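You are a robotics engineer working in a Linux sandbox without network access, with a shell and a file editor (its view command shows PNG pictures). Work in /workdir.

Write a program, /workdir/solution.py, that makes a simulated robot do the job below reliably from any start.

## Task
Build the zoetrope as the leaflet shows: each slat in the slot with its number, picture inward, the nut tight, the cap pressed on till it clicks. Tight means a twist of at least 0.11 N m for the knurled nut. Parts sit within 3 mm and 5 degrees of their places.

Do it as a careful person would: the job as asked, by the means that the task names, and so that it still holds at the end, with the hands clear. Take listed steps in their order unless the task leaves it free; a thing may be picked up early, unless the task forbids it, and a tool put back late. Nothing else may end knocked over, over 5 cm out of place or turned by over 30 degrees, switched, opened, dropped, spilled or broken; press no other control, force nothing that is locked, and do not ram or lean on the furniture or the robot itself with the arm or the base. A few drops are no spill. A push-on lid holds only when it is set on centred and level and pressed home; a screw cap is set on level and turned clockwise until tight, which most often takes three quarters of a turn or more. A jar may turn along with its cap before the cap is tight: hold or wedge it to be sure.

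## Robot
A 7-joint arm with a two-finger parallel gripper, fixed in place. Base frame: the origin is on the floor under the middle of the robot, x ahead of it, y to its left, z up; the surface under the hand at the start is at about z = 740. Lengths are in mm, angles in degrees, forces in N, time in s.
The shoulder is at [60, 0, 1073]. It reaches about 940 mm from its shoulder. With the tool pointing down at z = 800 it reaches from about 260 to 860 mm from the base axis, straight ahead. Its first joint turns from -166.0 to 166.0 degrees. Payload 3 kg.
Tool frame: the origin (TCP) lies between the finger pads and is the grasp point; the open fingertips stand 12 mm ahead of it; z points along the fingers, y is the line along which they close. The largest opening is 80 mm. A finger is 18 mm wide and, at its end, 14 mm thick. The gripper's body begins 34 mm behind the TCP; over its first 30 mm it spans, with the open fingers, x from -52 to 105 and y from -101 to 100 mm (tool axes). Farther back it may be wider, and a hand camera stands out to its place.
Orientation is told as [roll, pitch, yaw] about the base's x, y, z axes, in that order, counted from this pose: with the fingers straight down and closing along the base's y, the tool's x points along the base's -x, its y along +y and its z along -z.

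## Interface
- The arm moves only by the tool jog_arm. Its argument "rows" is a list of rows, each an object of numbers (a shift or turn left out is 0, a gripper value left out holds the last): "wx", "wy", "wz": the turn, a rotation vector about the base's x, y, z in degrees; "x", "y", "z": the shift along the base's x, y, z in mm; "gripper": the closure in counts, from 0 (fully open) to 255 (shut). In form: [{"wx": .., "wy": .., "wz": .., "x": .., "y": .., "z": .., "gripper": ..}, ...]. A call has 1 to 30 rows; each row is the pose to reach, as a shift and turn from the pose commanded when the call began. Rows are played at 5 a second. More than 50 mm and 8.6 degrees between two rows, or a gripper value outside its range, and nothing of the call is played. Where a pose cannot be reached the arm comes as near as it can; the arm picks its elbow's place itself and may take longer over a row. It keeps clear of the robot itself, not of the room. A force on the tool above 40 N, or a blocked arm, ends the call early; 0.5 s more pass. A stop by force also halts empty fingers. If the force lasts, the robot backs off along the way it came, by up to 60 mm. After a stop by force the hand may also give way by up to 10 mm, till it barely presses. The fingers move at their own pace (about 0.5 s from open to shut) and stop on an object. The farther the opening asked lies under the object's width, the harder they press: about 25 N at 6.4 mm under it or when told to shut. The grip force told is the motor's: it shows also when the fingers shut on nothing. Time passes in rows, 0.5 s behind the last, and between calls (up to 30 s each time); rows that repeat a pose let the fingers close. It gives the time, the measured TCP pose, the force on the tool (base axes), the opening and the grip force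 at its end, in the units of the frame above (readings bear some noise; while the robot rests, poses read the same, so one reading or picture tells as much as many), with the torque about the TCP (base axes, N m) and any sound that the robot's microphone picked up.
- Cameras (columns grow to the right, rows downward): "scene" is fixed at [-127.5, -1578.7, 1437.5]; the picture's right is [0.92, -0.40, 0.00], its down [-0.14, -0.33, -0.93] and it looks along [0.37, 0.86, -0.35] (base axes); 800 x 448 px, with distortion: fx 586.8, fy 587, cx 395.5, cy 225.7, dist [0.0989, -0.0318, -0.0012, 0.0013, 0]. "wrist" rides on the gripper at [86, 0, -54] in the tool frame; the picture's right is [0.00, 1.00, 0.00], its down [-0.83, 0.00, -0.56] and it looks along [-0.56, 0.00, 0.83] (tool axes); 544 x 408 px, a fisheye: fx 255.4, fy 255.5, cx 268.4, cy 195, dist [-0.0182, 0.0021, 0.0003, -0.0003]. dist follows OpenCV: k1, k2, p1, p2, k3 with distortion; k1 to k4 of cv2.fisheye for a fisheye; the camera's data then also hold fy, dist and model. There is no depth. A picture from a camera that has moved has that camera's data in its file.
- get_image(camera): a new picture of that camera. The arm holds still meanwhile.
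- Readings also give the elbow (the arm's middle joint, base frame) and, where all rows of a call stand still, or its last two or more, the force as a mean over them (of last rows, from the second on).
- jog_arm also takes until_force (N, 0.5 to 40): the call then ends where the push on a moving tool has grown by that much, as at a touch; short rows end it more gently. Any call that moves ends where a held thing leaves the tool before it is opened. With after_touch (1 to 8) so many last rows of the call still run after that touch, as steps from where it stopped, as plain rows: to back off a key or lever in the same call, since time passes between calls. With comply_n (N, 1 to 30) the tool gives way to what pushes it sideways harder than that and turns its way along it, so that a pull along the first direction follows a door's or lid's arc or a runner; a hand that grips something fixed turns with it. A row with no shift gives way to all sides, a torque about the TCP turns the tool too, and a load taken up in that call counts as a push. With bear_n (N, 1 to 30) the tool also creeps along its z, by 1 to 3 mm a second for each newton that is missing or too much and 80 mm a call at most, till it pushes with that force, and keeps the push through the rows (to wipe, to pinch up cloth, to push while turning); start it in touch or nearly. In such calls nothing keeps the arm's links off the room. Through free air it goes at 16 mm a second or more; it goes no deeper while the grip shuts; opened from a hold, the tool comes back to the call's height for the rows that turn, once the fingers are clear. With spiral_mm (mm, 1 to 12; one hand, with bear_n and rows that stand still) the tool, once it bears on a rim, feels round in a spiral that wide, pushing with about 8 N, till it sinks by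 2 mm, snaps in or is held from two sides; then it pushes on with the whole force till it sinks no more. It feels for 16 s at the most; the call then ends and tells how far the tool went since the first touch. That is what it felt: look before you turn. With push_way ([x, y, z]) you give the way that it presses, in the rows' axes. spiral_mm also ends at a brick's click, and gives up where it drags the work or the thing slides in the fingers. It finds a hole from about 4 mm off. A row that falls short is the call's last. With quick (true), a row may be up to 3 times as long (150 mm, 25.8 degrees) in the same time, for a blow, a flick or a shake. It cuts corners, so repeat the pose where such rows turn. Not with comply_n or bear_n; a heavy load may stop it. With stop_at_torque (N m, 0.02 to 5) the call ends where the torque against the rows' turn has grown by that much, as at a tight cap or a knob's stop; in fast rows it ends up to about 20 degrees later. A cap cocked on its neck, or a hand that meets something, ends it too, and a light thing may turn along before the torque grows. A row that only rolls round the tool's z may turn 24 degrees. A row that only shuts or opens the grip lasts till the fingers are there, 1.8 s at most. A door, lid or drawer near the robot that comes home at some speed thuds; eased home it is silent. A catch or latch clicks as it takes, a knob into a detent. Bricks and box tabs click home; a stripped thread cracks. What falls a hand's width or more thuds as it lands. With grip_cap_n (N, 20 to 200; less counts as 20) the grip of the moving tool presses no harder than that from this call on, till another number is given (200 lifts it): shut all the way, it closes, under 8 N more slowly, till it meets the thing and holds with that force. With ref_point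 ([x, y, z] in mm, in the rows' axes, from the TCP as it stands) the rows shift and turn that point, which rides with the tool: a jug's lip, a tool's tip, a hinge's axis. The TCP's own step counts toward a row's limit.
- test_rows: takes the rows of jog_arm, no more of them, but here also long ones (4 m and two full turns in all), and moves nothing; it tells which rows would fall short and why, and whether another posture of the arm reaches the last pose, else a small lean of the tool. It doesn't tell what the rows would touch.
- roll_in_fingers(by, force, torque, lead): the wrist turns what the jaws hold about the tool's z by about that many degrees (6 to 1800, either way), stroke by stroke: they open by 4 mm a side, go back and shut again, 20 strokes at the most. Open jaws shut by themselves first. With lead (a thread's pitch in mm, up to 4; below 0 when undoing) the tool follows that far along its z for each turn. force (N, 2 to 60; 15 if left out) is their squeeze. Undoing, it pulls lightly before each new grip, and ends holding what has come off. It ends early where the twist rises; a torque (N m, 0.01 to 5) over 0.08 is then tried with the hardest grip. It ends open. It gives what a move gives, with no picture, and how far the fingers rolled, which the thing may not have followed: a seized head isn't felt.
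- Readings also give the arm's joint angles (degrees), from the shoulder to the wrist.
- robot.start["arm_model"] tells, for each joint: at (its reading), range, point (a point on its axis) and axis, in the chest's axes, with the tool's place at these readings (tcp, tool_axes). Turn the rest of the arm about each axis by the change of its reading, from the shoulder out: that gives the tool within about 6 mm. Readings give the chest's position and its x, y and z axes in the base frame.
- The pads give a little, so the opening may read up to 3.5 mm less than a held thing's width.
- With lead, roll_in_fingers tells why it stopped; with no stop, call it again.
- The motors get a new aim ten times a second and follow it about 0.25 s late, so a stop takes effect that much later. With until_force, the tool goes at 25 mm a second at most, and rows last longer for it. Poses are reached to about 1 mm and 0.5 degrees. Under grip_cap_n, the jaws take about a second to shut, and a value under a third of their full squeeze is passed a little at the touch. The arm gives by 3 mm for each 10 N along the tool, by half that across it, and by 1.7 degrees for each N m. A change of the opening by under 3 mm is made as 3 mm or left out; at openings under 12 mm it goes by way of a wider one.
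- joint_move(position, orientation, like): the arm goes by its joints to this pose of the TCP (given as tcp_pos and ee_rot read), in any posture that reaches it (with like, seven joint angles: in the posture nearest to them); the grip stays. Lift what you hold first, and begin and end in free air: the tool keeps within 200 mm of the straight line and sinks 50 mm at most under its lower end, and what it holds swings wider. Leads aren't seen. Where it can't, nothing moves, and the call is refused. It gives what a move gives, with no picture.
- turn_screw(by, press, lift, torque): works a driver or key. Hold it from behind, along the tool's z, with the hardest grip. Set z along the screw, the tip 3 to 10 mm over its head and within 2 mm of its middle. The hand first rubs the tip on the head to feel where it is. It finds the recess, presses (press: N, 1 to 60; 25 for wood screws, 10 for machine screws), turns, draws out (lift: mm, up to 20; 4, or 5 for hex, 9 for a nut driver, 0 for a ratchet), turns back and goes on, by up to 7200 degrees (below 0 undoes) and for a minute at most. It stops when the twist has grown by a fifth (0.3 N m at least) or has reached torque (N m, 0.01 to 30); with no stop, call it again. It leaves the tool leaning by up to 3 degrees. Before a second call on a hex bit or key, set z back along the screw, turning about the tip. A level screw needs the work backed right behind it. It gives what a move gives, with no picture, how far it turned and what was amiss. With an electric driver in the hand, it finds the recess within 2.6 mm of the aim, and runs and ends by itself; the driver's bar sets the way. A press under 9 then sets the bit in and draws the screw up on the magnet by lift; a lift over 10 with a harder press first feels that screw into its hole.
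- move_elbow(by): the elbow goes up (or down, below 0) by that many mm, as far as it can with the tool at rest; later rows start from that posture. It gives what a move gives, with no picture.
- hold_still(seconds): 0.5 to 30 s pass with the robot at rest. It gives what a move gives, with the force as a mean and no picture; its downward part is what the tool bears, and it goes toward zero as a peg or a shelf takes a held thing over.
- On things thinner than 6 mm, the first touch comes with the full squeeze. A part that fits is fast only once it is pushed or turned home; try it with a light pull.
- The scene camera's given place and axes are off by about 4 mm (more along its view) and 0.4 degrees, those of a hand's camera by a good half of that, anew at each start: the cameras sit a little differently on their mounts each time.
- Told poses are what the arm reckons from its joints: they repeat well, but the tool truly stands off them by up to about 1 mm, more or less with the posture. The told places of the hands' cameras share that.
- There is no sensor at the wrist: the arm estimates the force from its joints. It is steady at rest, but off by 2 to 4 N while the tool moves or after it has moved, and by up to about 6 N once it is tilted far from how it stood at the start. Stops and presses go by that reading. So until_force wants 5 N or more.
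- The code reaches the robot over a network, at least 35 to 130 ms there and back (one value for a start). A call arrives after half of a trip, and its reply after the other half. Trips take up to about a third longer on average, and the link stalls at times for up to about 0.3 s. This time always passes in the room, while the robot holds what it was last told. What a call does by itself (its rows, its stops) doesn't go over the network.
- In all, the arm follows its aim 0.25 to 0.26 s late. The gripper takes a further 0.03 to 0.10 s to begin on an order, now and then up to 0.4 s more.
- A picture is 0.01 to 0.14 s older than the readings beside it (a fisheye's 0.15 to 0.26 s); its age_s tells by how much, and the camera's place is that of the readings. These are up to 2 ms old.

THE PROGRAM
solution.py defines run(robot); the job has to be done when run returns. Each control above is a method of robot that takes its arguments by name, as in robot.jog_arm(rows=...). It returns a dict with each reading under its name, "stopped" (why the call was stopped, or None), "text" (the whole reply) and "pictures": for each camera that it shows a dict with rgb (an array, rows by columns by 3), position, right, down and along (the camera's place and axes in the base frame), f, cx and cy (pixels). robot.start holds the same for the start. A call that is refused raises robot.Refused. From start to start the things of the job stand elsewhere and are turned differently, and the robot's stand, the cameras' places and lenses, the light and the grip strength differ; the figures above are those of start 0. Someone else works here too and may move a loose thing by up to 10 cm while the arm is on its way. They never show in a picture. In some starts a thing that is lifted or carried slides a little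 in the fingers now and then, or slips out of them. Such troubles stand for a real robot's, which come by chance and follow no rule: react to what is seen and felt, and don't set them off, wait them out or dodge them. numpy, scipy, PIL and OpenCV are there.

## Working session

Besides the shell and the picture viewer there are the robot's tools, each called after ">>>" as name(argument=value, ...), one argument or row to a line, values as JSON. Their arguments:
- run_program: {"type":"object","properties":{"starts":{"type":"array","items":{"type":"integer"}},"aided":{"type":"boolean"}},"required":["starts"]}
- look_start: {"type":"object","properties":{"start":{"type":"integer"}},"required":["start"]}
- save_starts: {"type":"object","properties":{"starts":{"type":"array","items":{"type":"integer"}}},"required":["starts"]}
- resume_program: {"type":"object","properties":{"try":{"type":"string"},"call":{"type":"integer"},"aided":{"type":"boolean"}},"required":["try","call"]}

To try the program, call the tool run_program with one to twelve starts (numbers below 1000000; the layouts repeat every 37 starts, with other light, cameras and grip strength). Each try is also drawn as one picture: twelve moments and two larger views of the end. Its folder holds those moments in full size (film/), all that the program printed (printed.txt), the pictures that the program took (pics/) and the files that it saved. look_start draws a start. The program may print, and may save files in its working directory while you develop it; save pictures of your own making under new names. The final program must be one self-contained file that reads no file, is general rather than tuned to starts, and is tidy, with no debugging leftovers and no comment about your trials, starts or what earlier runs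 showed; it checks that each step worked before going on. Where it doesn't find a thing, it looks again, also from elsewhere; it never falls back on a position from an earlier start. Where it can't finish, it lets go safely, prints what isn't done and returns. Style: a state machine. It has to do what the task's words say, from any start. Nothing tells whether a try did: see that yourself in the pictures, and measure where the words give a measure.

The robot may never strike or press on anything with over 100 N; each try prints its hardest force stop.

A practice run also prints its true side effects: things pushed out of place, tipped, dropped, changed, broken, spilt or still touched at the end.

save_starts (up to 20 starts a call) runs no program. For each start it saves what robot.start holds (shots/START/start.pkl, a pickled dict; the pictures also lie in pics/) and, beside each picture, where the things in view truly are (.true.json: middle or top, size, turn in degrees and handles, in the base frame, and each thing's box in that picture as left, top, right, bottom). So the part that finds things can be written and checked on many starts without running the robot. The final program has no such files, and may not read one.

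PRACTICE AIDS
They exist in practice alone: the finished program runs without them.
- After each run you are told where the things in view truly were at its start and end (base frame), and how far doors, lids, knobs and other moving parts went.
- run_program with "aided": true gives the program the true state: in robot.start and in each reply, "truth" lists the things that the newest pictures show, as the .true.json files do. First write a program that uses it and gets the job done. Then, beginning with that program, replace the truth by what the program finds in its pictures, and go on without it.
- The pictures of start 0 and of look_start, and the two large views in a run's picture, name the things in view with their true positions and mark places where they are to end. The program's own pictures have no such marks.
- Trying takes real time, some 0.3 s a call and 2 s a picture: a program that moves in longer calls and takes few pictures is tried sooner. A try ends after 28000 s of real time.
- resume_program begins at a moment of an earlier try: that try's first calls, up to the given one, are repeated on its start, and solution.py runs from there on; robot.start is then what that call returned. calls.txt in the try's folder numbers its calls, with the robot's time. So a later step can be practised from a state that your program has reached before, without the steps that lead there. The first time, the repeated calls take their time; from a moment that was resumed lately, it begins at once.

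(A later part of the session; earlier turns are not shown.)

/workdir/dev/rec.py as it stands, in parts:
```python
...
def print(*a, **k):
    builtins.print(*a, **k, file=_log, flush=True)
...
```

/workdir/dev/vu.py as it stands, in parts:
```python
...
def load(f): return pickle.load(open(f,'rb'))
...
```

>>> run_program(
  starts=[1000,1001,1002,1003,1004,1005,1006,1007,1008,1009,1010,1011],
)

```text
start 1000: the program ran to its end; ended at 2108 s after 1244 calls; force stops 0; side effects: none; picture: runs/071_start1000/film.png
truly, at the start (base frame, mm): iron foot middle [521.0, 531.0, 809.0], turned -23.0 degrees; wooden column middle [111.0, 690.0, 758.0], turned -171.0 degrees; slotted drum disk middle [250.0, 571.0, 757.0], turned -46.0 degrees; nylon collar middle [572.0, 408.0, 744.0], turned -16.0 degrees; picture slat middle [690.0, 385.0, 794.0], turned -46.0 degrees; picture slat middle [272.0, 800.0, 794.0], turned -36.0 degrees; picture slat middle [763.0, 310.0, 794.0], turned -46.0 degrees; picture slat middle [356.0, 739.0, 794.0], turned -36.0 degrees; picture slat middle [439.0, 677.0, 794.0], turned -36.0 degrees; picture slat middle [835.0, 236.0, 794.0], turned -46.0 degrees; picture slat middle [230.0, 831.0, 794.0], turned -36.0 degrees; picture slat middle [727.0, 348.0, 794.0], turned -46.0 degrees; picture slat middle [397.0, 708.0, 794.0], turned -36.0 degrees; picture slat middle [799.0, 273.0, 794.0], turned -46.0 degrees; picture slat middle [314.0, 769.0, 794.0], turned -36.0 degrees; picture slat middle [654.0, 422.0, 794.0], turned -46.0 degrees
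truly, at the end (base frame, mm): iron foot middle [521.0, 532.0, 809.0], turned -29.0 degrees; slotted drum disk middle [521.0, 532.0, 825.0], turned -48.0 degrees; nylon collar middle [521.0, 532.0, 846.0], turned -154.0 degrees; picture slat middle [587.0, 590.0, 862.0], turned -48.0 degrees; picture slat middle [608.0, 550.0, 862.0], turned -78.0 degrees; picture slat middle [605.0, 505.0, 862.0], turned -108.0 degrees; picture slat middle [539.0, 446.0, 862.0], turned -168.0 degrees; picture slat middle [494.0, 448.0, 862.0], turned 162.0 degrees; picture slat middle [456.0, 473.0, 862.0], turned 132.0 degrees; picture slat middle [435.0, 514.0, 862.0], turned 102.0 degrees; picture slat middle [438.0, 559.0, 862.0], turned 72.0 degrees; picture slat middle [463.0, 598.0, 862.0], turned 42.0 degrees; picture slat middle [503.0, 618.0, 862.0], turned 12.0 degrees; picture slat middle [549.0, 615.0, 862.0], turned -18.0 degrees; rim hoop middle [522.0, 532.0, 907.0], turned -128.0 degrees; knurled nut middle [521.0, 532.0, 859.0], turned 41.0 degrees
The nut is tight: it takes a twist of 0.35 N m.
The cap has clicked.
Built: the hoop is 1.1 mm from its place, and the slats lean by up to 0.5 degrees.

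start 1001: the program ran to its end; ended at 1407 s after 918 calls; force stops 0; side effects: none; picture: runs/071_start1001/film.png
truly, at the start (base frame, mm): iron foot middle [480.0, 50.0, 809.0], turned -90.0 degrees; wooden column middle [392.0, 553.0, 758.0], turned -172.0 degrees; thrust bearing middle [352.0, 435.0, 745.0], turned 73.0 degrees; slotted drum disk middle [417.0, 283.0, 757.0], turned 180.0 degrees; nylon collar middle [401.0, -423.0, 744.0], turned 161.0 degrees; picture slat middle [544.0, -190.0, 794.0], turned -91.0 degrees; picture slat middle [587.0, 397.0, 794.0], turned -93.0 degrees; picture slat middle [542.0, -294.0, 794.0], turned -91.0 degrees; picture slat middle [581.0, 293.0, 794.0], turned -93.0 degrees; picture slat middle [576.0, 189.0, 794.0], turned -93.0 degrees; picture slat middle [540.0, -398.0, 794.0], turned -91.0 degrees; picture slat middle [590.0, 449.0, 794.0], turned -93.0 degrees; picture slat middle [543.0, -242.0, 794.0], turned -91.0 degrees; picture slat middle [579.0, 241.0, 794.0], turned -93.0 degrees; picture slat middle [541.0, -346.0, 794.0], turned -91.0 degrees; picture slat middle [584.0, 345.0, 794.0], turned -93.0 degrees
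truly, at the end (base frame, mm): iron foot middle [479.0, 51.0, 809.0], turned -94.0 degrees; slotted drum disk middle [479.0, 51.0, 825.0], turned 177.0 degrees; nylon collar middle [479.0, 51.0, 846.0], turned 155.0 degrees; picture slat middle [431.0, -23.0, 862.0], turned 147.0 degrees; picture slat middle [402.0, 12.0, 862.0], turned 117.0 degrees; picture slat middle [392.0, 56.0, 862.0], turned 86.0 degrees; picture slat middle [406.0, 100.0, 862.0], turned 56.0 degrees; picture slat middle [440.0, 129.0, 862.0], turned 27.0 degrees; picture slat middle [485.0, 139.0, 862.0], turned -3.0 degrees; picture slat middle [528.0, 124.0, 862.0], turned -34.0 degrees; picture slat middle [558.0, 90.0, 862.0], turned -64.0 degrees; picture slat middle [567.0, 46.0, 862.0], turned -93.0 degrees; picture slat middle [552.0, 2.0, 862.0], turned -123.0 degrees; picture slat middle [519.0, -28.0, 862.0], turned -154.0 degrees; rim hoop middle [479.0, 51.0, 907.0], turned 63.0 degrees; knurled nut middle [479.0, 51.0, 859.0], turned -99.0 degrees
The nut is tight: it takes a twist of 0.32 N m.
The cap has clicked.
Built: the hoop is 0.7 mm from its place, and the slats lean by up to 1.0 degrees.

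start 1002: the program ran to its end; ended at 1091 s after 693 calls; force stops 0; side effects: none; picture: runs/071_start1002/film.png
truly, at the start (base frame, mm): iron foot middle [353.0, 324.0, 809.0], turned -40.0 degrees; wooden column middle [195.0, 778.0, 758.0], turned -88.0 degrees; thrust bearing middle [364.0, 786.0, 745.0], turned -52.0 degrees; slotted drum disk middle [193.0, 495.0, 757.0], turned -57.0 degrees; picture slat middle [648.0, 290.0, 794.0], turned -43.0 degrees; picture slat middle [278.0, 642.0, 794.0], turned -45.0 degrees; picture slat middle [723.0, 218.0, 794.0], turned -43.0 degrees; picture slat middle [352.0, 569.0, 794.0], turned -45.0 degrees; picture slat middle [426.0, 496.0, 794.0], turned -45.0 degrees; picture slat middle [799.0, 147.0, 794.0], turned -43.0 degrees; picture slat middle [241.0, 678.0, 794.0], turned -45.0 degrees; picture slat middle [686.0, 254.0, 794.0], turned -43.0 degrees; picture slat middle [389.0, 532.0, 794.0], turned -45.0 degrees; picture slat middle [761.0, 183.0, 794.0], turned -43.0 degrees; picture slat middle [315.0, 605.0, 794.0], turned -45.0 degrees; picture slat middle [610.0, 325.0, 794.0], turned -43.0 degrees
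truly, at the end (base frame, mm): iron foot middle [353.0, 325.0, 809.0], turned -41.0 degrees; wooden column middle [353.0, 325.0, 780.0], turned 15.0 degrees; slotted drum disk middle [353.0, 325.0, 825.0], turned -62.0 degrees; nylon collar middle [353.0, 325.0, 846.0], turned 149.0 degrees; picture slat middle [431.0, 366.0, 862.0], turned -62.0 degrees; picture slat middle [441.0, 322.0, 862.0], turned -92.0 degrees; picture slat middle [394.0, 248.0, 862.0], turned -152.0 degrees; picture slat middle [350.0, 237.0, 862.0], turned 178.0 degrees; picture slat middle [306.0, 251.0, 862.0], turned 148.0 degrees; picture slat middle [275.0, 284.0, 862.0], turned 118.0 degrees; picture slat middle [265.0, 329.0, 862.0], turned 88.0 degrees; picture slat middle [279.0, 372.0, 862.0], turned 58.0 degrees; picture slat middle [312.0, 403.0, 862.0], turned 29.0 degrees; picture slat middle [357.0, 413.0, 862.0], turned -2.0 degrees; picture slat middle [400.0, 400.0, 862.0], turned -32.0 degrees; rim hoop middle [354.0, 324.0, 907.0], turned 151.0 degrees
The nut is tight: it takes a twist of 0.39 N m.
The cap has clicked.
Built: the hoop is 1.0 mm from its place, and the slats lean by up to 0.5 degrees.

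start 1003: the program ran to its end; ended at 1140 s after 721 calls; force stops 0; side effects: none; picture: runs/071_start1003/film.png
truly, at the start (base frame, mm): iron foot middle [178.0, 470.0, 809.0], turned -151.0 degrees; wooden column middle [-50.0, 750.0, 758.0], turned -15.0 degrees; thrust bearing middle [86.0, 380.0, 745.0], turned 71.0 degrees; slotted drum disk middle [10.0, 612.0, 757.0], turned -45.0 degrees; nylon collar middle [666.0, 318.0, 744.0], turned 159.0 degrees; picture slat middle [393.0, 457.0, 794.0], turned -47.0 degrees; picture slat middle [59.0, 821.0, 794.0], turned -39.0 degrees; picture slat middle [464.0, 381.0, 794.0], turned -47.0 degrees; picture slat middle [140.0, 756.0, 794.0], turned -39.0 degrees; picture slat middle [221.0, 691.0, 794.0], turned -39.0 degrees; picture slat middle [535.0, 305.0, 794.0], turned -47.0 degrees; picture slat middle [19.0, 854.0, 794.0], turned -39.0 degrees; picture slat middle [428.0, 419.0, 794.0], turned -47.0 degrees; picture slat middle [181.0, 723.0, 794.0], turned -39.0 degrees; picture slat middle [499.0, 343.0, 794.0], turned -47.0 degrees; picture slat middle [100.0, 789.0, 794.0], turned -39.0 degrees
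truly, at the end (base frame, mm): iron foot middle [177.0, 470.0, 809.0], turned -158.0 degrees; slotted drum disk middle [177.0, 470.0, 825.0], turned -24.0 degrees; nylon collar middle [177.0, 470.0, 846.0], turned 121.0 degrees; picture slat middle [213.0, 550.0, 862.0], turned -24.0 degrees; picture slat middle [248.0, 521.0, 862.0], turned -54.0 degrees; picture slat middle [264.0, 479.0, 862.0], turned -84.0 degrees; picture slat middle [257.0, 434.0, 862.0], turned -114.0 degrees; picture slat middle [228.0, 399.0, 862.0], turned -144.0 degrees; picture slat middle [186.0, 382.0, 862.0], turned -174.0 degrees; picture slat middle [141.0, 390.0, 862.0], turned 156.0 degrees; picture slat middle [105.0, 419.0, 862.0], turned 126.0 degrees; picture slat middle [90.0, 461.0, 862.0], turned 96.0 degrees; picture slat middle [97.0, 506.0, 862.0], turned 66.0 degrees; picture slat middle [125.0, 541.0, 862.0], turned 36.0 degrees; picture slat middle [168.0, 557.0, 862.0], turned 6.0 degrees; rim hoop middle [177.0, 470.0, 907.0], turned -110.0 degrees
The nut is tight: it takes a twist of 0.48 N m.
The cap has clicked.
Built: the hoop is 0.7 mm from its place, and the slats lean by up to 0.6 degrees.

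start 1004: the program ran to its end; ended at 1147 s after 711 calls; force stops 0; side effects: none; picture: runs/071_start1004/film.png
truly, at the start (base frame, mm): iron foot middle [357.0, 440.0, 809.0], turned 38.0 degrees; wooden column middle [70.0, 754.0, 758.0], turned -118.0 degrees; slotted drum disk middle [139.0, 549.0, 757.0], turned -41.0 degrees; nylon collar middle [687.0, 72.0, 744.0], turned -171.0 degrees; picture slat middle [579.0, 376.0, 794.0], turned -44.0 degrees; picture slat middle [187.0, 748.0, 794.0], turned -45.0 degrees; picture slat middle [653.0, 303.0, 794.0], turned -44.0 degrees; picture slat middle [261.0, 674.0, 794.0], turned -45.0 degrees; picture slat middle [334.0, 600.0, 794.0], turned -45.0 degrees; picture slat middle [728.0, 231.0, 794.0], turned -44.0 degrees; picture slat middle [150.0, 785.0, 794.0], turned -45.0 degrees; picture slat middle [616.0, 340.0, 794.0], turned -44.0 degrees; picture slat middle [297.0, 637.0, 794.0], turned -45.0 degrees; picture slat middle [690.0, 267.0, 794.0], turned -44.0 degrees; picture slat middle [224.0, 711.0, 794.0], turned -45.0 degrees; picture slat middle [541.0, 412.0, 794.0], turned -44.0 degrees
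truly, at the end (base frame, mm): iron foot middle [357.0, 440.0, 809.0], turned 36.0 degrees; slotted drum disk middle [357.0, 440.0, 825.0], turned -47.0 degrees; nylon collar middle [357.0, 440.0, 846.0], turned 141.0 degrees; picture slat middle [421.0, 500.0, 862.0], turned -47.0 degrees; picture slat middle [443.0, 460.0, 862.0], turned -77.0 degrees; picture slat middle [441.0, 415.0, 862.0], turned -107.0 degrees; picture slat middle [417.0, 376.0, 862.0], turned -137.0 degrees; picture slat middle [377.0, 354.0, 862.0], turned -167.0 degrees; picture slat middle [332.0, 356.0, 862.0], turned 163.0 degrees; picture slat middle [293.0, 379.0, 862.0], turned 133.0 degrees; picture slat middle [271.0, 420.0, 862.0], turned 103.0 degrees; picture slat middle [273.0, 465.0, 862.0], turned 73.0 degrees; picture slat middle [297.0, 504.0, 862.0], turned 43.0 degrees; picture slat middle [337.0, 526.0, 862.0], turned 13.0 degrees; picture slat middle [382.0, 524.0, 862.0], turned -17.0 degrees; rim hoop middle [356.0, 440.0, 907.0], turned 125.0 degrees
The nut is tight: it takes a twist of 0.22 N m.
The cap has clicked.
Built: the hoop is 0.9 mm from its place, and the slats lean by up to 1.0 degrees.

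start 1005: the program ran to its end; ended at 1126 s after 672 calls; force stops 0; side effects: none; picture: runs/071_start1005/film.png
truly, at the start (base frame, mm): iron foot middle [458.0, 329.0, 809.0], turned -72.0 degrees; wooden column middle [194.0, 668.0, 758.0], turned -25.0 degrees; slotted drum disk middle [255.0, 486.0, 757.0], turned -38.0 degrees; nylon collar middle [830.0, -19.0, 744.0], turned -118.0 degrees; picture slat middle [626.0, 366.0, 794.0], turned -40.0 degrees; picture slat middle [392.0, 649.0, 794.0], turned -55.0 degrees; picture slat middle [705.0, 299.0, 794.0], turned -40.0 degrees; picture slat middle [451.0, 563.0, 794.0], turned -55.0 degrees; picture slat middle [511.0, 478.0, 794.0], turned -55.0 degrees; picture slat middle [785.0, 233.0, 794.0], turned -40.0 degrees; picture slat middle [363.0, 691.0, 794.0], turned -55.0 degrees; picture slat middle [666.0, 333.0, 794.0], turned -40.0 degrees; picture slat middle [481.0, 520.0, 794.0], turned -55.0 degrees; picture slat middle [745.0, 266.0, 794.0], turned -40.0 degrees; picture slat middle [422.0, 606.0, 794.0], turned -55.0 degrees; picture slat middle [586.0, 400.0, 794.0], turned -40.0 degrees
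truly, at the end (base frame, mm): iron foot middle [458.0, 329.0, 809.0], turned -76.0 degrees; slotted drum disk middle [458.0, 329.0, 825.0], turned -139.0 degrees; nylon collar middle [458.0, 329.0, 846.0], turned -3.0 degrees; picture slat middle [514.0, 265.0, 862.0], turned -139.0 degrees; picture slat middle [476.0, 239.0, 862.0], turned -169.0 degrees; picture slat middle [550.0, 312.0, 742.0], turned -171.0 degrees; picture slat middle [392.0, 271.0, 862.0], turned 131.0 degrees; picture slat middle [372.0, 312.0, 862.0], turned 101.0 degrees; picture slat middle [375.0, 358.0, 862.0], turned 71.0 degrees; picture slat middle [401.0, 395.0, 862.0], turned 41.0 degrees; picture slat middle [442.0, 415.0, 862.0], turned 11.0 degrees; picture slat middle [487.0, 412.0, 862.0], turned -19.0 degrees; picture slat middle [525.0, 387.0, 862.0], turned -49.0 degrees; picture slat middle [544.0, 346.0, 862.0], turned -79.0 degrees; picture slat middle [542.0, 300.0, 862.0], turned -109.0 degrees; rim hoop middle [606.0, 146.0, 747.0], turned -46.0 degrees
The nut is tight: it takes a twist of 0.34 N m.
The cap has clicked.
Stopped, as there is no way to take hold of the slat 3. Not done: slat 3, hoop

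start 1006: the program ran to its end; ended at 1142 s after 717 calls; force stops 0; side effects: none; picture: runs/071_start1006/film.png
truly, at the start (base frame, mm): iron foot middle [562.0, 465.0, 809.0], turned -42.0 degrees; wooden column middle [137.0, 790.0, 758.0], turned -94.0 degrees; slotted drum disk middle [211.0, 519.0, 757.0], turned -40.0 degrees; nylon collar middle [612.0, 44.0, 744.0], turned 120.0 degrees; picture slat middle [682.0, 298.0, 794.0], turned -36.0 degrees; picture slat middle [284.0, 685.0, 794.0], turned -42.0 degrees; picture slat middle [766.0, 237.0, 794.0], turned -36.0 degrees; picture slat middle [361.0, 616.0, 794.0], turned -42.0 degrees; picture slat middle [439.0, 547.0, 794.0], turned -42.0 degrees; picture slat middle [851.0, 176.0, 794.0], turned -36.0 degrees; picture slat middle [245.0, 720.0, 794.0], turned -42.0 degrees; picture slat middle [724.0, 267.0, 794.0], turned -36.0 degrees; picture slat middle [400.0, 582.0, 794.0], turned -42.0 degrees; picture slat middle [809.0, 206.0, 794.0], turned -36.0 degrees; picture slat middle [323.0, 651.0, 794.0], turned -42.0 degrees; picture slat middle [640.0, 328.0, 794.0], turned -36.0 degrees
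truly, at the end (base frame, mm): iron foot middle [562.0, 466.0, 809.0], turned -42.0 degrees; slotted drum disk middle [561.0, 466.0, 825.0], turned -46.0 degrees; nylon collar middle [562.0, 466.0, 846.0], turned 134.0 degrees; picture slat middle [624.0, 527.0, 862.0], turned -46.0 degrees; picture slat middle [647.0, 488.0, 862.0], turned -76.0 degrees; picture slat middle [646.0, 442.0, 862.0], turned -106.0 degrees; picture slat middle [583.0, 380.0, 862.0], turned -166.0 degrees; picture slat middle [538.0, 381.0, 862.0], turned 164.0 degrees; picture slat middle [498.0, 405.0, 862.0], turned 134.0 degrees; picture slat middle [476.0, 444.0, 862.0], turned 104.0 degrees; picture slat middle [477.0, 490.0, 862.0], turned 74.0 degrees; picture slat middle [500.0, 529.0, 862.0], turned 44.0 degrees; picture slat middle [539.0, 551.0, 862.0], turned 14.0 degrees; picture slat middle [585.0, 551.0, 862.0], turned -16.0 degrees; rim hoop middle [562.0, 466.0, 907.0], turned -141.0 degrees; knurled nut middle [562.0, 466.0, 859.0], turned 176.0 degrees
The nut is tight: it takes a twist of 0.28 N m.
The cap has clicked.
Built: the hoop is 0.7 mm from its place, and the slats lean by up to 0.5 degrees.

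start 1007: the program ran to its end; ended at 1205 s after 757 calls; force stops 0; side effects: none; picture: runs/071_start1007/film.png
truly, at the start (base frame, mm): iron foot middle [376.0, 419.0, 809.0], turned 114.0 degrees; slotted drum disk middle [84.0, 493.0, 757.0], turned -45.0 degrees; nylon collar middle [666.0, 27.0, 744.0], turned 88.0 degrees; picture slat middle [580.0, 329.0, 794.0], turned -39.0 degrees; picture slat middle [134.0, 735.0, 794.0], turned -51.0 degrees; picture slat middle [661.0, 264.0, 794.0], turned -39.0 degrees; picture slat middle [200.0, 653.0, 794.0], turned -51.0 degrees; picture slat middle [265.0, 572.0, 794.0], turned -51.0 degrees; picture slat middle [742.0, 199.0, 794.0], turned -39.0 degrees; picture slat middle [102.0, 775.0, 794.0], turned -51.0 degrees; picture slat middle [621.0, 297.0, 794.0], turned -39.0 degrees; picture slat middle [232.0, 613.0, 794.0], turned -51.0 degrees; picture slat middle [702.0, 231.0, 794.0], turned -39.0 degrees; picture slat middle [167.0, 694.0, 794.0], turned -51.0 degrees; picture slat middle [539.0, 362.0, 794.0], turned -39.0 degrees; rim hoop middle [457.0, 180.0, 747.0], turned -47.0 degrees
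truly, at the end (base frame, mm): iron foot middle [376.0, 419.0, 809.0], turned 113.0 degrees; slotted drum disk middle [376.0, 419.0, 825.0], turned -46.0 degrees; nylon collar middle [376.0, 419.0, 846.0], turned 87.0 degrees; picture slat middle [440.0, 480.0, 862.0], turned -46.0 degrees; picture slat middle [462.0, 440.0, 862.0], turned -76.0 degrees; picture slat middle [461.0, 395.0, 862.0], turned -106.0 degrees; picture slat middle [397.0, 334.0, 862.0], turned -166.0 degrees; picture slat middle [352.0, 335.0, 862.0], turned 164.0 degrees; picture slat middle [313.0, 358.0, 862.0], turned 134.0 degrees; picture slat middle [291.0, 398.0, 862.0], turned 104.0 degrees; picture slat middle [292.0, 444.0, 862.0], turned 74.0 degrees; picture slat middle [316.0, 483.0, 862.0], turned 44.0 degrees; picture slat middle [355.0, 504.0, 862.0], turned 14.0 degrees; picture slat middle [401.0, 503.0, 862.0], turned -16.0 degrees; rim hoop middle [376.0, 419.0, 907.0], turned 46.0 degrees; knurled nut middle [376.0, 419.0, 859.0], turned -117.0 degrees
The nut is tight: it takes a twist of 0.35 N m.
The cap has clicked.
Built: the hoop is 1.2 mm from its place, and the slats lean by up to 0.8 degrees.

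start 1008: the program ran to its end; ended at 1119 s after 712 calls; force stops 1, the hardest at 43 N; side effects: none; picture: runs/071_start1008/film.png
truly, at the start (base frame, mm): iron foot middle [436.0, 422.0, 809.0], turned -51.0 degrees; wooden column middle [-6.0, 646.0, 758.0], turned -36.0 degrees; thrust bearing middle [118.0, 690.0, 745.0], turned 112.0 degrees; slotted drum disk middle [227.0, 545.0, 757.0], turned 75.0 degrees; nylon collar middle [711.0, 84.0, 744.0], turned -135.0 degrees; picture slat middle [617.0, 440.0, 794.0], turned -43.0 degrees; picture slat middle [259.0, 799.0, 794.0], turned -45.0 degrees; picture slat middle [693.0, 368.0, 794.0], turned -43.0 degrees; picture slat middle [332.0, 725.0, 794.0], turned -45.0 degrees; picture slat middle [406.0, 652.0, 794.0], turned -45.0 degrees; picture slat middle [768.0, 297.0, 794.0], turned -43.0 degrees; picture slat middle [222.0, 836.0, 794.0], turned -45.0 degrees; picture slat middle [655.0, 404.0, 794.0], turned -43.0 degrees; picture slat middle [369.0, 688.0, 794.0], turned -45.0 degrees; picture slat middle [731.0, 333.0, 794.0], turned -43.0 degrees; picture slat middle [296.0, 762.0, 794.0], turned -45.0 degrees
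truly, at the end (base frame, mm): iron foot middle [437.0, 422.0, 809.0], turned -52.0 degrees; slotted drum disk middle [437.0, 422.0, 825.0], turned 89.0 degrees; nylon collar middle [437.0, 422.0, 846.0], turned -151.0 degrees; picture slat middle [349.0, 424.0, 862.0], turned 89.0 degrees; picture slat middle [362.0, 468.0, 862.0], turned 59.0 degrees; picture slat middle [394.0, 499.0, 862.0], turned 29.0 degrees; picture slat middle [439.0, 510.0, 862.0], turned -1.0 degrees; picture slat middle [483.0, 497.0, 862.0], turned -31.0 degrees; picture slat middle [514.0, 464.0, 862.0], turned -61.0 degrees; picture slat middle [525.0, 420.0, 862.0], turned -91.0 degrees; picture slat middle [512.0, 376.0, 862.0], turned -121.0 degrees; picture slat middle [479.0, 345.0, 862.0], turned -151.0 degrees; picture slat middle [435.0, 334.0, 862.0], turned 179.0 degrees; picture slat middle [392.0, 347.0, 862.0], turned 149.0 degrees; picture slat middle [360.0, 380.0, 862.0], turned 119.0 degrees; rim hoop middle [438.0, 423.0, 907.0], turned -96.0 degrees
The nut is tight: it takes a twist of 0.23 N m.
The cap has clicked.
Built: the hoop is 1.1 mm from its place, and the slats lean by up to 0.6 degrees.

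start 1009: the program ran to its end; ended at 1128 s after 705 calls; force stops 0; side effects: none; picture: runs/071_start1009/film.png
truly, at the start (base frame, mm): iron foot middle [295.0, 404.0, 809.0], turned -26.0 degrees; wooden column middle [-37.0, 661.0, 758.0], turned -160.0 degrees; thrust bearing middle [48.0, 828.0, 745.0], turned -168.0 degrees; slotted drum disk middle [142.0, 553.0, 757.0], turned -46.0 degrees; nylon collar middle [523.0, 35.0, 744.0], turned -53.0 degrees; picture slat middle [579.0, 346.0, 794.0], turned -37.0 degrees; picture slat middle [191.0, 767.0, 794.0], turned -52.0 degrees; picture slat middle [662.0, 283.0, 794.0], turned -37.0 degrees; picture slat middle [255.0, 685.0, 794.0], turned -52.0 degrees; picture slat middle [319.0, 603.0, 794.0], turned -52.0 degrees; picture slat middle [745.0, 220.0, 794.0], turned -37.0 degrees; picture slat middle [159.0, 808.0, 794.0], turned -52.0 degrees; picture slat middle [621.0, 314.0, 794.0], turned -37.0 degrees; picture slat middle [287.0, 644.0, 794.0], turned -52.0 degrees; picture slat middle [704.0, 252.0, 794.0], turned -37.0 degrees; picture slat middle [223.0, 726.0, 794.0], turned -52.0 degrees
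truly, at the end (base frame, mm): iron foot middle [295.0, 404.0, 809.0], turned -26.0 degrees; slotted drum disk middle [295.0, 404.0, 825.0], turned -46.0 degrees; nylon collar middle [295.0, 404.0, 846.0], turned -54.0 degrees; picture slat middle [358.0, 464.0, 862.0], turned -46.0 degrees; picture slat middle [380.0, 424.0, 862.0], turned -76.0 degrees; picture slat middle [380.0, 379.0, 862.0], turned -106.0 degrees; picture slat middle [356.0, 341.0, 862.0], turned -136.0 degrees; picture slat middle [316.0, 318.0, 862.0], turned -166.0 degrees; picture slat middle [270.0, 319.0, 862.0], turned 164.0 degrees; picture slat middle [231.0, 343.0, 862.0], turned 133.0 degrees; picture slat middle [209.0, 383.0, 862.0], turned 104.0 degrees; picture slat middle [210.0, 428.0, 862.0], turned 74.0 degrees; picture slat middle [234.0, 467.0, 862.0], turned 44.0 degrees; picture slat middle [274.0, 489.0, 862.0], turned 14.0 degrees; picture slat middle [319.0, 488.0, 862.0], turned -16.0 degrees; rim hoop middle [294.0, 403.0, 907.0], turned -12.0 degrees
The nut is tight: it takes a twist of 0.27 N m.
The cap has clicked.
Built: the hoop is 1.5 mm from its place, and the slats lean by up to 0.9 degrees.

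start 1010: the program ran to its end; ended at 1223 s after 797 calls; force stops 1, the hardest at 40 N; side effects: none; picture: runs/071_start1010/film.png
truly, at the start (base frame, mm): iron foot middle [459.0, 259.0, 809.0], turned -55.0 degrees; wooden column middle [130.0, 492.0, 758.0], turned 174.0 degrees; slotted drum disk middle [274.0, 399.0, 757.0], turned -152.0 degrees; nylon collar middle [740.0, 38.0, 744.0], turned 159.0 degrees; picture slat middle [643.0, 290.0, 794.0], turned -48.0 degrees; picture slat middle [296.0, 642.0, 794.0], turned -37.0 degrees; picture slat middle [712.0, 212.0, 794.0], turned -48.0 degrees; picture slat middle [379.0, 580.0, 794.0], turned -37.0 degrees; picture slat middle [462.0, 518.0, 794.0], turned -37.0 degrees; picture slat middle [782.0, 135.0, 794.0], turned -48.0 degrees; picture slat middle [254.0, 673.0, 794.0], turned -37.0 degrees; picture slat middle [678.0, 251.0, 794.0], turned -48.0 degrees; picture slat middle [421.0, 549.0, 794.0], turned -37.0 degrees; picture slat middle [747.0, 174.0, 794.0], turned -48.0 degrees; picture slat middle [337.0, 611.0, 794.0], turned -37.0 degrees; picture slat middle [608.0, 329.0, 794.0], turned -48.0 degrees
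truly, at the end (base frame, mm): iron foot middle [459.0, 259.0, 809.0], turned -55.0 degrees; slotted drum disk middle [459.0, 259.0, 825.0], turned -152.0 degrees; nylon collar middle [459.0, 259.0, 846.0], turned 157.0 degrees; picture slat middle [456.0, 171.0, 862.0], turned 178.0 degrees; picture slat middle [413.0, 185.0, 862.0], turned 148.0 degrees; picture slat middle [382.0, 218.0, 862.0], turned 118.0 degrees; picture slat middle [371.0, 263.0, 862.0], turned 88.0 degrees; picture slat middle [384.0, 306.0, 862.0], turned 58.0 degrees; picture slat middle [418.0, 337.0, 862.0], turned 28.0 degrees; picture slat middle [462.0, 347.0, 862.0], turned -2.0 degrees; picture slat middle [505.0, 334.0, 862.0], turned -32.0 degrees; picture slat middle [537.0, 301.0, 862.0], turned -62.0 degrees; picture slat middle [547.0, 257.0, 862.0], turned -92.0 degrees; rim hoop middle [459.0, 260.0, 907.0], turned -169.0 degrees; knurled nut middle [459.0, 259.0, 859.0], turned -12.0 degrees; spindle cap middle [459.0, 259.0, 877.0], turned -140.0 degrees
The nut is tight: it takes a twist of 0.31 N m.
The cap has clicked.
Built: the hoop is 0.4 mm from its place, and the slats lean by up to 0.7 degrees.

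start 1011: the program ran to its end; ended at 1037 s after 676 calls; force stops 0; side effects: none; picture: runs/071_start1011/film.png
truly, at the start (base frame, mm): iron foot middle [375.0, 322.0, 809.0], turned 73.0 degrees; wooden column middle [108.0, 622.0, 758.0], turned 71.0 degrees; thrust bearing middle [178.0, 637.0, 745.0], turned 74.0 degrees; slotted drum disk middle [223.0, 470.0, 757.0], turned -45.0 degrees; picture slat middle [622.0, 344.0, 794.0], turned -46.0 degrees; picture slat middle [326.0, 676.0, 794.0], turned -43.0 degrees; picture slat middle [695.0, 270.0, 794.0], turned -46.0 degrees; picture slat middle [403.0, 605.0, 794.0], turned -43.0 degrees; picture slat middle [479.0, 534.0, 794.0], turned -43.0 degrees; picture slat middle [768.0, 196.0, 794.0], turned -46.0 degrees; picture slat middle [288.0, 712.0, 794.0], turned -43.0 degrees; picture slat middle [658.0, 307.0, 794.0], turned -46.0 degrees; picture slat middle [441.0, 570.0, 794.0], turned -43.0 degrees; picture slat middle [731.0, 233.0, 794.0], turned -46.0 degrees; picture slat middle [365.0, 641.0, 794.0], turned -43.0 degrees; picture slat middle [585.0, 381.0, 794.0], turned -46.0 degrees
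truly, at the end (base frame, mm): iron foot middle [375.0, 322.0, 809.0], turned 69.0 degrees; slotted drum disk middle [375.0, 322.0, 825.0], turned -49.0 degrees; nylon collar middle [375.0, 322.0, 846.0], turned 18.0 degrees; picture slat middle [441.0, 380.0, 862.0], turned -49.0 degrees; picture slat middle [461.0, 339.0, 862.0], turned -79.0 degrees; picture slat middle [391.0, 236.0, 862.0], turned -169.0 degrees; picture slat middle [346.0, 239.0, 862.0], turned 161.0 degrees; picture slat middle [308.0, 265.0, 862.0], turned 130.0 degrees; picture slat middle [288.0, 306.0, 862.0], turned 101.0 degrees; picture slat middle [292.0, 351.0, 862.0], turned 70.0 degrees; picture slat middle [318.0, 389.0, 862.0], turned 41.0 degrees; picture slat middle [359.0, 409.0, 862.0], turned 11.0 degrees; picture slat middle [404.0, 405.0, 862.0], turned -19.0 degrees; rim hoop middle [374.0, 322.0, 907.0], turned -26.0 degrees; knurled nut middle [375.0, 322.0, 859.0], turned 1.0 degrees; spindle cap middle [375.0, 322.0, 877.0], turned 85.0 degrees
The nut is tight: it takes a twist of 0.47 N m.
The cap has clicked.
Built: the hoop is 1.1 mm from its place, and the slats lean by up to 1.0 degrees.
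```

```bash
cd /workdir; ls runs | tail -14; ls runs/071_start1005 runs/071_start1005/pics | head -30; cat src/*.py | cmp - solution.py && echo clean
```

```text
070_start244
070_start245
071_start1000
071_start1001
071_start1002
071_start1003
071_start1004
071_start1005
071_start1006
071_start1007
071_start1008
071_start1009
071_start1010
071_start1011
runs/071_start1005:
calls.txt
film
film.png
pics
printed.txt
solution.py

runs/071_start1005/pics:
000_scene.json
000_scene.png
000_wrist.json
000_wrist.png
006_wrist.json
006_wrist.png
009_wrist.json
009_wrist.png
013_wrist.json
013_wrist.png
016_wrist.json
016_wrist.png
020_wrist.json
020_wrist.png
023_wrist.json
023_wrist.png
027_wrist.json
027_wrist.png
032_wrist.json
032_wrist.png
036_wrist.json
clean
```

View /workdir/runs/071_start1005/film.png

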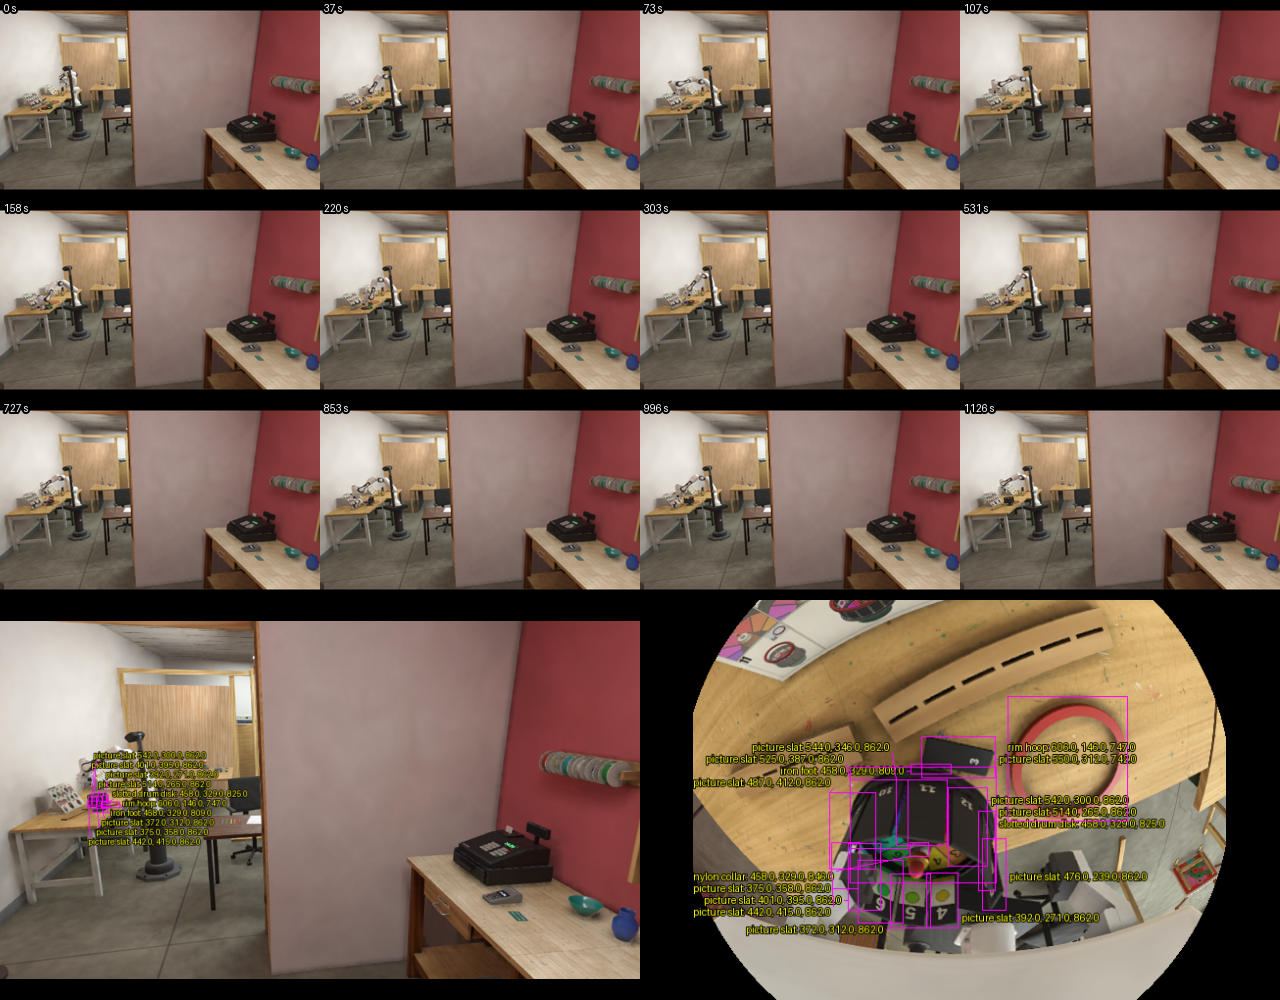

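```bash
cd /workdir && cat src/70_bench.py dev/t66.py dev/t18.py dev/off.py dev/y6.py
```

```text
# ---------------------------------------------------------------- what is known of the bench

class Bench:
    """Where everything was seen last: each thing's holder, if it has one, and its pose on that.

    Things that have been taken up or have gone missing since are away.
    """

    def __init__(self):
        self.table = 740.0
        self.wood = np.zeros(3)
        self.free_spots = np.zeros((0, 3))
        self.stands = {}
        self.away = set()
        self.done = []
        self.postponed = set()

    @property
    def left(self):
        """The things that are not in their places yet, in the leaflet's order.

        A slat that lies in the drum comes before the others, and a postponed one after them.
        """
        things = (thing for thing in ORDER if thing not in self.done)
        return sorted(things, key=lambda thing: (thing is HOOP, thing in self.postponed, not self.in_drum(thing)))

    @property
    def next(self):
        return next(iter(self.left), None)

    def knows(self, thing):
        return thing in self.stands and thing not in self.away

    def holder(self, thing):
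        return self.stands[thing][0]

    def pose(self, thing):
        holder, pose = self.stands[thing]
        return self.pose(holder).carry(pose) if holder else pose

    def place(self, thing):
        return self.pose(thing).place

    def home(self, thing):
        holder, pose = HOMES[thing]
        return self.pose(holder).carry(pose)

    def slats_in(self, holder):
        return [slat for slat in SLATS if self.knows(slat) and self.holder(slat) is holder]

    def filled(self, holder):
        return [self.stands[slat][1] for slat in self.slats_in(holder)]

    def free_slots(self, holder):
        """The empty slots of a holder, each either way round."""
        taken = self.filled(holder)
        free = (slot for slot in holder.slots if all(apart(slot.place, other.place) > 9 for other in taken))
        return [way for slot in free for way in (slot, slot.spun(180))]

    def ground(self, point):
        """The spot under a point, on the bench or on the disk's floor."""
        floor = self.pose(DISK).world(Disk.FLOOR * UP)
        on_disk = self.knows(DISK) and apart(point, floor) < Disk.SLOTS and point[2] > floor[2]
        return at(point, floor[2] if on_disk else self.table)

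    def lies_askew(self, thing):
        """Whether a thing is neither in a holder nor standing on the bench as it did at first."""
        holder, pose = self.stands[thing]
        return not holder and (thing in SLATS or pose.tilt > 1 or pose.place[2] > self.table + 1)

    def in_drum(self, thing):
        """Whether this is a slat that has fallen onto the disk."""
        return (thing in SLATS and self.knows(thing) and self.lies_askew(thing)
                and self.ground(self.pose(thing).world(thing.middle))[2] > self.table)

    def put(self, thing, holder, pose):
        self.stands[thing] = holder, pose
        self.away.discard(thing)
        if HOMES.get(thing) == (holder, pose) and thing not in self.done:
            self.done.append(thing)

    def mount(self, thing):
        self.put(thing, *HOMES[thing])

    def lose(self, thing):
        self.away.add(thing)
        self.done = [other for other in self.done if other is not thing]

    def enter(self, thing, pose):
        """Notes where a thing was seen; the disk on its spindle also tells where the foot is."""
        if thing is DISK and DISK in self.done:
            self.put(FOOT, None, upright(at(pose.place, self.table)))
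            self.put(DISK, FOOT, HOMES[DISK][1].spun(pose.facing))
        else:
            self.put(thing, None, pose)

    def enter_fallen(self, thing, pose):
        """Notes a thing that may lie in any way; one that is all but in a slot, on the spindle or flat is set right."""
        self.lose(thing)
        middle, lowest = pose.world(thing.middle), pose.world(thing.points)[:, 2].min()
        for holder in (DISK, *RACKS) if thing in SLATS else ():
            for slot in self.free_slots(holder):
                stand = self.pose(holder).carry(slot)
                if np.linalg.norm(stand.world(thing.middle) - middle) < 6 and angle_between(stand.axes, pose.axes) < 7:
                    return self.put(thing, holder, slot)
        if thing in (NUT, CAP) and apart(middle, self.place(FOOT)) < 4 and pose.tilt < 15:
            return self.put(thing, FOOT, upright((pose.place[2] - self.table) * UP))
        for up in (turn(rest)[2] for rest in thing.rests):
            if lowest < self.table + 3 and pose.axes[2] @ up > np.cos(np.radians(4)):
                error = Rotation.align_vectors(UP, pose.axes @ up)[0].as_matrix()
                pose = thing.lying(at(middle, self.table), error @ pose.axes)
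        return self.put(thing, None, pose)

    def imagined(self, thing, pose):
        """The bench as it would be with a thing at another pose."""
        other = copy(self)
        other.stands, other.away, other.done = dict(self.stands), set(self.away), list(self.done)
        other.enter(thing, pose)
        return other

    def before(self, thing):
        """The bench as it will be when this thing's turn has come."""
        later = self.imagined(FOOT, self.pose(FOOT))
        for earlier in ORDER[:ORDER.index(thing)]:
            if earlier not in (*self.done, *self.postponed):
                later.mount(earlier)
        return later

    def solids(self, without=()):
        """Points on everything but these things."""
        things = (thing for thing in self.stands if thing not in without and thing not in self.away)
        return np.concatenate([np.zeros((1, 3)), *(self.pose(thing).world(thing.points) for thing in things)])

    def tallest(self):
        """The height of the highest thing but the leaflet."""
        return max(self.table + Foot.SPINDLE, self.solids((LEAFLET,))[:, 2].max())

    def clearances(self):
        """How far each free spot is from all things, and from where the drum will be."""
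        taken = np.r_[self.solids(), self.home(DISK).world(DISK.points)]
        return cKDTree(taken[:, :2]).query(self.free_spots[:, :2])[0]

    def mark_extent(self):
        """Notes the spots among the kit, where there is surely bench to set something down on."""
        hull = cv2.convexHull(self.solids()[1:, :2].astype(np.float32))
        spots = level_grid(self.place(FOOT), self.table, 700, 20).reshape(-1, 3)
        self.free_spots = spots[[cv2.pointPolygonTest(hull, (x, y), True) > 35 for x, y, _ in spots]]


from t18 import *
CASES=[('069_start222',677,2),('069_start222',1151,2),('069_start224',1009,12),('069_start228',1600,11),('069_start228',1799,12),('069_start229',516,5),('069_start229',565,6),('069_start229',1391,5),('069_start229',1455,6)]
def topview(job, thing, marks=()):
    b=job.bench; c=b.pose(thing).world(thing.middle); im=np.full((500,500,3),255,np.uint8)
    px=lambda p: tuple((np.array([250-(p[1]-c[1]),250-(p[0]-c[0])])).round().astype(int))
    for p in b.free_spots: cv2.circle(im,px(p),1,(200,200,200),-1)
    for p in b.solids((thing,)): cv2.circle(im,px(p),1,(0,0,0) if p[2]>b.table+30 else (0,150,0),-1)
    for p in b.pose(thing).world(thing.points): cv2.circle(im,px(p),2,(255,0,0),-1)
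    sh=job.arm.chain.shoulder; cv2.line(im,px(c+unit(sh-c)*200),px(c+unit(sh-c)*240),(0,0,255),2)
    for p in marks: cv2.circle(im,px(p),3,(0,0,255),-1)
    cv2.putText(im,'%.0f'%apart(c,sh),(5,20),0,.6,(0,0,0))
    return im
if __name__=='__main__':
  ims=[]
  for run,call,n in CASES:
    calls=sorted(int(f[-8:-4]) for f in glob.glob('/workdir/runs/%s/state_*'%run)); call=min(calls,key=lambda c:abs(c-call))
    job=job_state(run,call); thing=SLATS[n-1]; job.bench.away.discard(thing); pl=job.planner; pose=job.bench.pose(thing)
    t0=time.time(); g=pl.grip(thing)
    points=pose.world(thing.points)
    tops = [at(spot, points[np.hypot(*(points - spot).T[:2]) < 15, 2].max()) for spot in pose.world(thing.middle * [[1], [0.4], [1.6]])]
    pokes = [Grip.poke(top, yaw, lean) for top, yaw, lean in product(tops, YAWS, (0, 15, -15, 30, -30, 45))]
    ok=[p for p in pokes if pl.pilot.choose([p], (thing,), (0, 30))]
    ways=list(islice(pl.slides(thing),0,24,3))
    print(run,call,thing.name,'grip',bool(g),'pokes',len(ok),'ways',len(ways),[len(w) for w in ways],round(time.time()-t0))
    ims.append(topview(job,thing,[pose.world(thing.middle)+w[-1] for w in ways]))
  out(ims,3)
from off import *
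import time
def job_state(run, call):
    d = load('/workdir/runs/%s/state_%04d.pkl' % (run, call)); job = Job(FakeRobot(0)); job.arm.chain = job.pilot.chain = Chain(load('/workdir/runs/%s/start.pkl' % run))
    job.planner = Planner(job.arm, job.bench)
    unpack(job.bench, d['bench']); job.arm.errors = d['errors']; job.arm.aim = job.arm.tool = Pose(*d['aim']); job.thing = unkey(d['thing'])
    job.pilot.load = d['load'] and (unkey(d['load'][0]), Grip(**d['load'][1]))
    return job
def why(job, thing):
    b, pl = job.bench, job.planner.pilot
    pose = b.pose(thing); ground = max(b.table, pose.world(thing.points)[:, 2].min()); solids = b.solids((thing,))
    print(thing.name, pose.world(thing.middle), pose.axes)
    c = Counter(); rows = []
    for g0 in thing.grips:
        g = pose.carry(g0).over(ground)
        if not from_above(g): continue
        way = [g.backed(r) for r in (0, thing.rise)]
        sp = [bool(pl.chain.spans(w)) for w in way]
        room = [round(pl.room(p, solids), 1) for p in (*way, way[0].backed(45), way[0].backed(90))]
        re = [pl.reaches([w], solids) for w in way]
        rows.append((g0.true, round(g0.cost), round(180 - g.tilt), sp, room, re))
    for r in rows[:: max(1, len(rows) // 24)]: print('  ', r)
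if __name__ == '__main__':
    for run, call in (('042_start13', 467), ('042_start13', 595)):
        job = job_state(run, call); why(job, job.thing)
import sys, os, builtins; sys.path.insert(0,'/workdir/dev')
os.chdir('/workdir/tmp')
exec(open('/workdir/dev/sol.py').read() + open('/workdir/dev/rec.py').read().split('def _rec_look')[0])
print = builtins.print
from vu import load, save, mont, plane
import glob
np.set_printoptions(precision=2, suppress=True, linewidth=170)
def S(f):
    d = load(f); return Shot(d['pic'], Pose(np.array(d['p']), d['R']), d['gap'])
def draw(v, outline=None, fit=None, i=0, s=1.5, crop=None, pose=None, im=None):
    if im is None: im = cv2.resize(v.shot.picture['rgb'], None, fx=s, fy=s, interpolation=cv2.INTER_CUBIC)
    if outline is None: return im
    pose = pose or fit.pose
    pts, _, shows = outline(pose.local(v.origin))
    Q = (v.pixels(pose.world(pts)) + .5) * s - .5
    for p, a, g in zip(Q, fit.seen[i] if fit else shows, fit.met[i] if fit else shows):
        if a: cv2.circle(im, tuple(p.round().astype(int)), 1, (0, 255, 0) if g else (0, 0, 255), -1)
    if crop:
        c = Q.mean(0).astype(int); im = np.pad(im, ((crop, crop), (crop, crop), (0, 0)))[max(c[1], 0):c[1] + 2 * crop, max(c[0], 0):c[0] + 2 * crop]
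    return im
def out(ims, cols, f='a'): save('/workdir/tmp/%s.png' % f, mont(ims, cols))
T = load('/workdir/data/T.pkl')
def true(s, n):
    k = [k for k in T[s] if n in k]
    return T[s][k[0]] if k else []
def surv(s):
    f = '/workdir/data/%d/cal.pkl' % s
    e, t = load(f) if os.path.exists(f) else (np.zeros(9), 740.0)
    return [View(S(f), e) for f in ['/workdir/data/%d/s%d.pkl' % (s, k) for k in range(11)] if os.path.exists(f)], t
def P(run, i, e=None):
    """run like '033_start0'; picture i"""
    d = load('/workdir/runs/%s/p%03d.pkl' % (run, i))
    v = View(Shot(d['pic'], Pose(np.array(d['p']), d['R']), d['gap']), d['errors'] if e is None else e); v.truth = d['truth']; v.d = d
    return v
class FakeRobot:
    def __init__(self, s): self.start = load('/workdir/shots/%d/start.pkl' % (s % 37))
def job_at(run, i):
    """The job as it stood at picture i of a run."""
    v = P(run, i); job = Job(FakeRobot(0)); job.arm.chain = Chain(load('/workdir/runs/%s/start.pkl' % run))
    unpack(job.bench, v.d['bench']); job.arm.errors = v.d['errors']; job.arm.aim = job.arm.tool = v.shot.tool
    job.pilot.load = v.d['load'] and (unkey(v.d['load'][0]), Grip(**v.d['load'][1]))
    return job
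def layout(s):
    job = Job(FakeRobot(s)); unpack(job.bench, load('/workdir/data/%d/bench2.pkl' % s)); return job


def run(robot):
    """Dev: the whole job with deliberate drops."""
    Rec.skip, Rec.budget = True, 2200
    job = fresh(robot); arm = job.arm
    rng = np.random.default_rng(int(abs(robot.start['tcp_pos'][0] * 70 + robot.start['tcp_pos'][1] * 30)) + 1)
    doomed = {STACK[rng.integers(6)], *(SLATS[i] for i in rng.choice(12, 3, replace=False))}
    travel = Pilot.travel
    def dropping(self, goal):
        if self.load and self.load[0] in doomed:
            thing, grip = self.load; doomed.discard(thing)
            up, stops, down = self._route(goal)
            if rng.random() < 0.5:
                arm.follow(up[1:max(2, int(len(up) * rng.uniform(0.3, 1)) + 1)])
            else:
                arm.follow(up[1:]); q = stops[0] + (stops[1] - stops[0]) * rng.uniform(0.1, 0.8)
                arm.swing_to(self.chain.forward(q)[0], q)
            arm.fingers(grip.width + 12); arm.fingers(0)
            raise Setback('DROPPED %s at %s' % (thing.name, arm.tool.place.round()))
        return travel(self, goal)
    Pilot.travel = dropping
    guarded(job.run)
```

```bash
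cd /workdir && python3 - <<'EOF'
import json,glob,numpy as np
fs=sorted(glob.glob('runs/071_start1005/pics/*_wrist.json'),key=lambda f:int(f.split('/')[-1].split('_')[0]))
calls={l.split()[0]:l.strip() for l in open('runs/071_start1005/calls.txt')}
for f in fs:
    n=int(f.split('/')[-1].split('_')[0])
    if 260<n<420:
        d=json.load(open(f)); print(n, np.round(d['position']), calls.get(str(n)))
EOF
```

```text
270 [532. 286. 975.] 270 533.0 s get_image
275 [836.  48. 854.] 275 538.7 s get_image
286 [458. 244. 962.] 286 554.3 s hold_still
295 [458. 244. 972.] 295 565.7 s jog_arm
310 [458. 243. 975.] 310 593.1 s jog_arm
315 [633. 242. 935.] 315 599.7 s joint_move
327 [ 452.  206. 1044.] 327 620.0 s jog_arm
331 [452. 206. 980.] 331 623.5 s joint_move
343 [367. 527. 935.] 343 641.0 s jog_arm
356 [ 392.  226. 1068.] 356 659.0 s get_image
360 [392. 226. 980.] 360 663.8 s jog_arm
372 [462. 386. 964.] 372 684.8 s hold_still
384 [ 440.  578. 1068.] 384 712.1 s jog_arm
388 [440. 577. 917.] 388 716.8 s hold_still
400 [712. 175. 935.] 400 740.0 s joint_move
417 [ 466.  416. 1024.] 417 762.1 s jog_arm
```

```bash
cd /workdir && python3 - <<'EOF'
import json,glob,numpy as np
fs=sorted(glob.glob('runs/071_start1005/pics/*_wrist.json'),key=lambda f:int(f.split('/')[-1].split('_')[0]))
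print(len(fs))
for f in fs:
    n=int(f.split('/')[-1].split('_')[0])
    if 340<n<560:
        d=json.load(open(f)); print(n, np.round(d['position']).astype(int), end='; ')
EOF
echo; cd dev; timeout 900 python3 t66.py
```

```text
98
343 [367 527 935]; 356 [ 392  226 1068]; 360 [392 226 980]; 372 [462 386 964]; 384 [ 440  578 1068]; 388 [440 577 917]; 400 [712 175 935]; 417 [ 466  416 1024]; 421 [ 409  204 1023]; 424 [ 622  147 1023]; 427 [ 679  359 1024]; 431 [508 463 993]; 434 [396 334 994]; 437 [478 175 994]; 440 [655 198 993]; 444 [694 373 993]; 449 [425 441 934]; 461 [ 335  336 1068]; 465 [335 337 980]; 477 [387 496 934]; 489 [ 389  228 1068]; 493 [389 228 980]; 505 [792 108 935]; 517 [ 402  438 1069]; 521 [403 439 981]; 533 [338 570 935]; 545 [ 467  452 1069]; 549 [466 452 982]; 
069_start222 677 slat 2 grip False pokes 5 ways 0 [] 12
069_start222 1152 slat 2 grip False pokes 3 ways 0 [] 15
069_start224 1009 slat 12 grip False pokes 0 ways 0 [] 10
069_start228 1600 slat 11 grip False pokes 70 ways 0 [] 4
069_start228 1799 slat 12 grip False pokes 0 ways 5 [13, 15, 16, 17, 18] 8
069_start229 516 slat 5 grip False pokes 2 ways 0 [] 4
069_start229 565 slat 6 grip False pokes 30 ways 0 [] 3
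069_start229 1391 slat 5 grip False pokes 22 ways 8 [13, 14, 15, 15, 16, 16, 17, 17] 14
069_start229 1455 slat 6 grip False pokes 53 ways 0 [] 3
```

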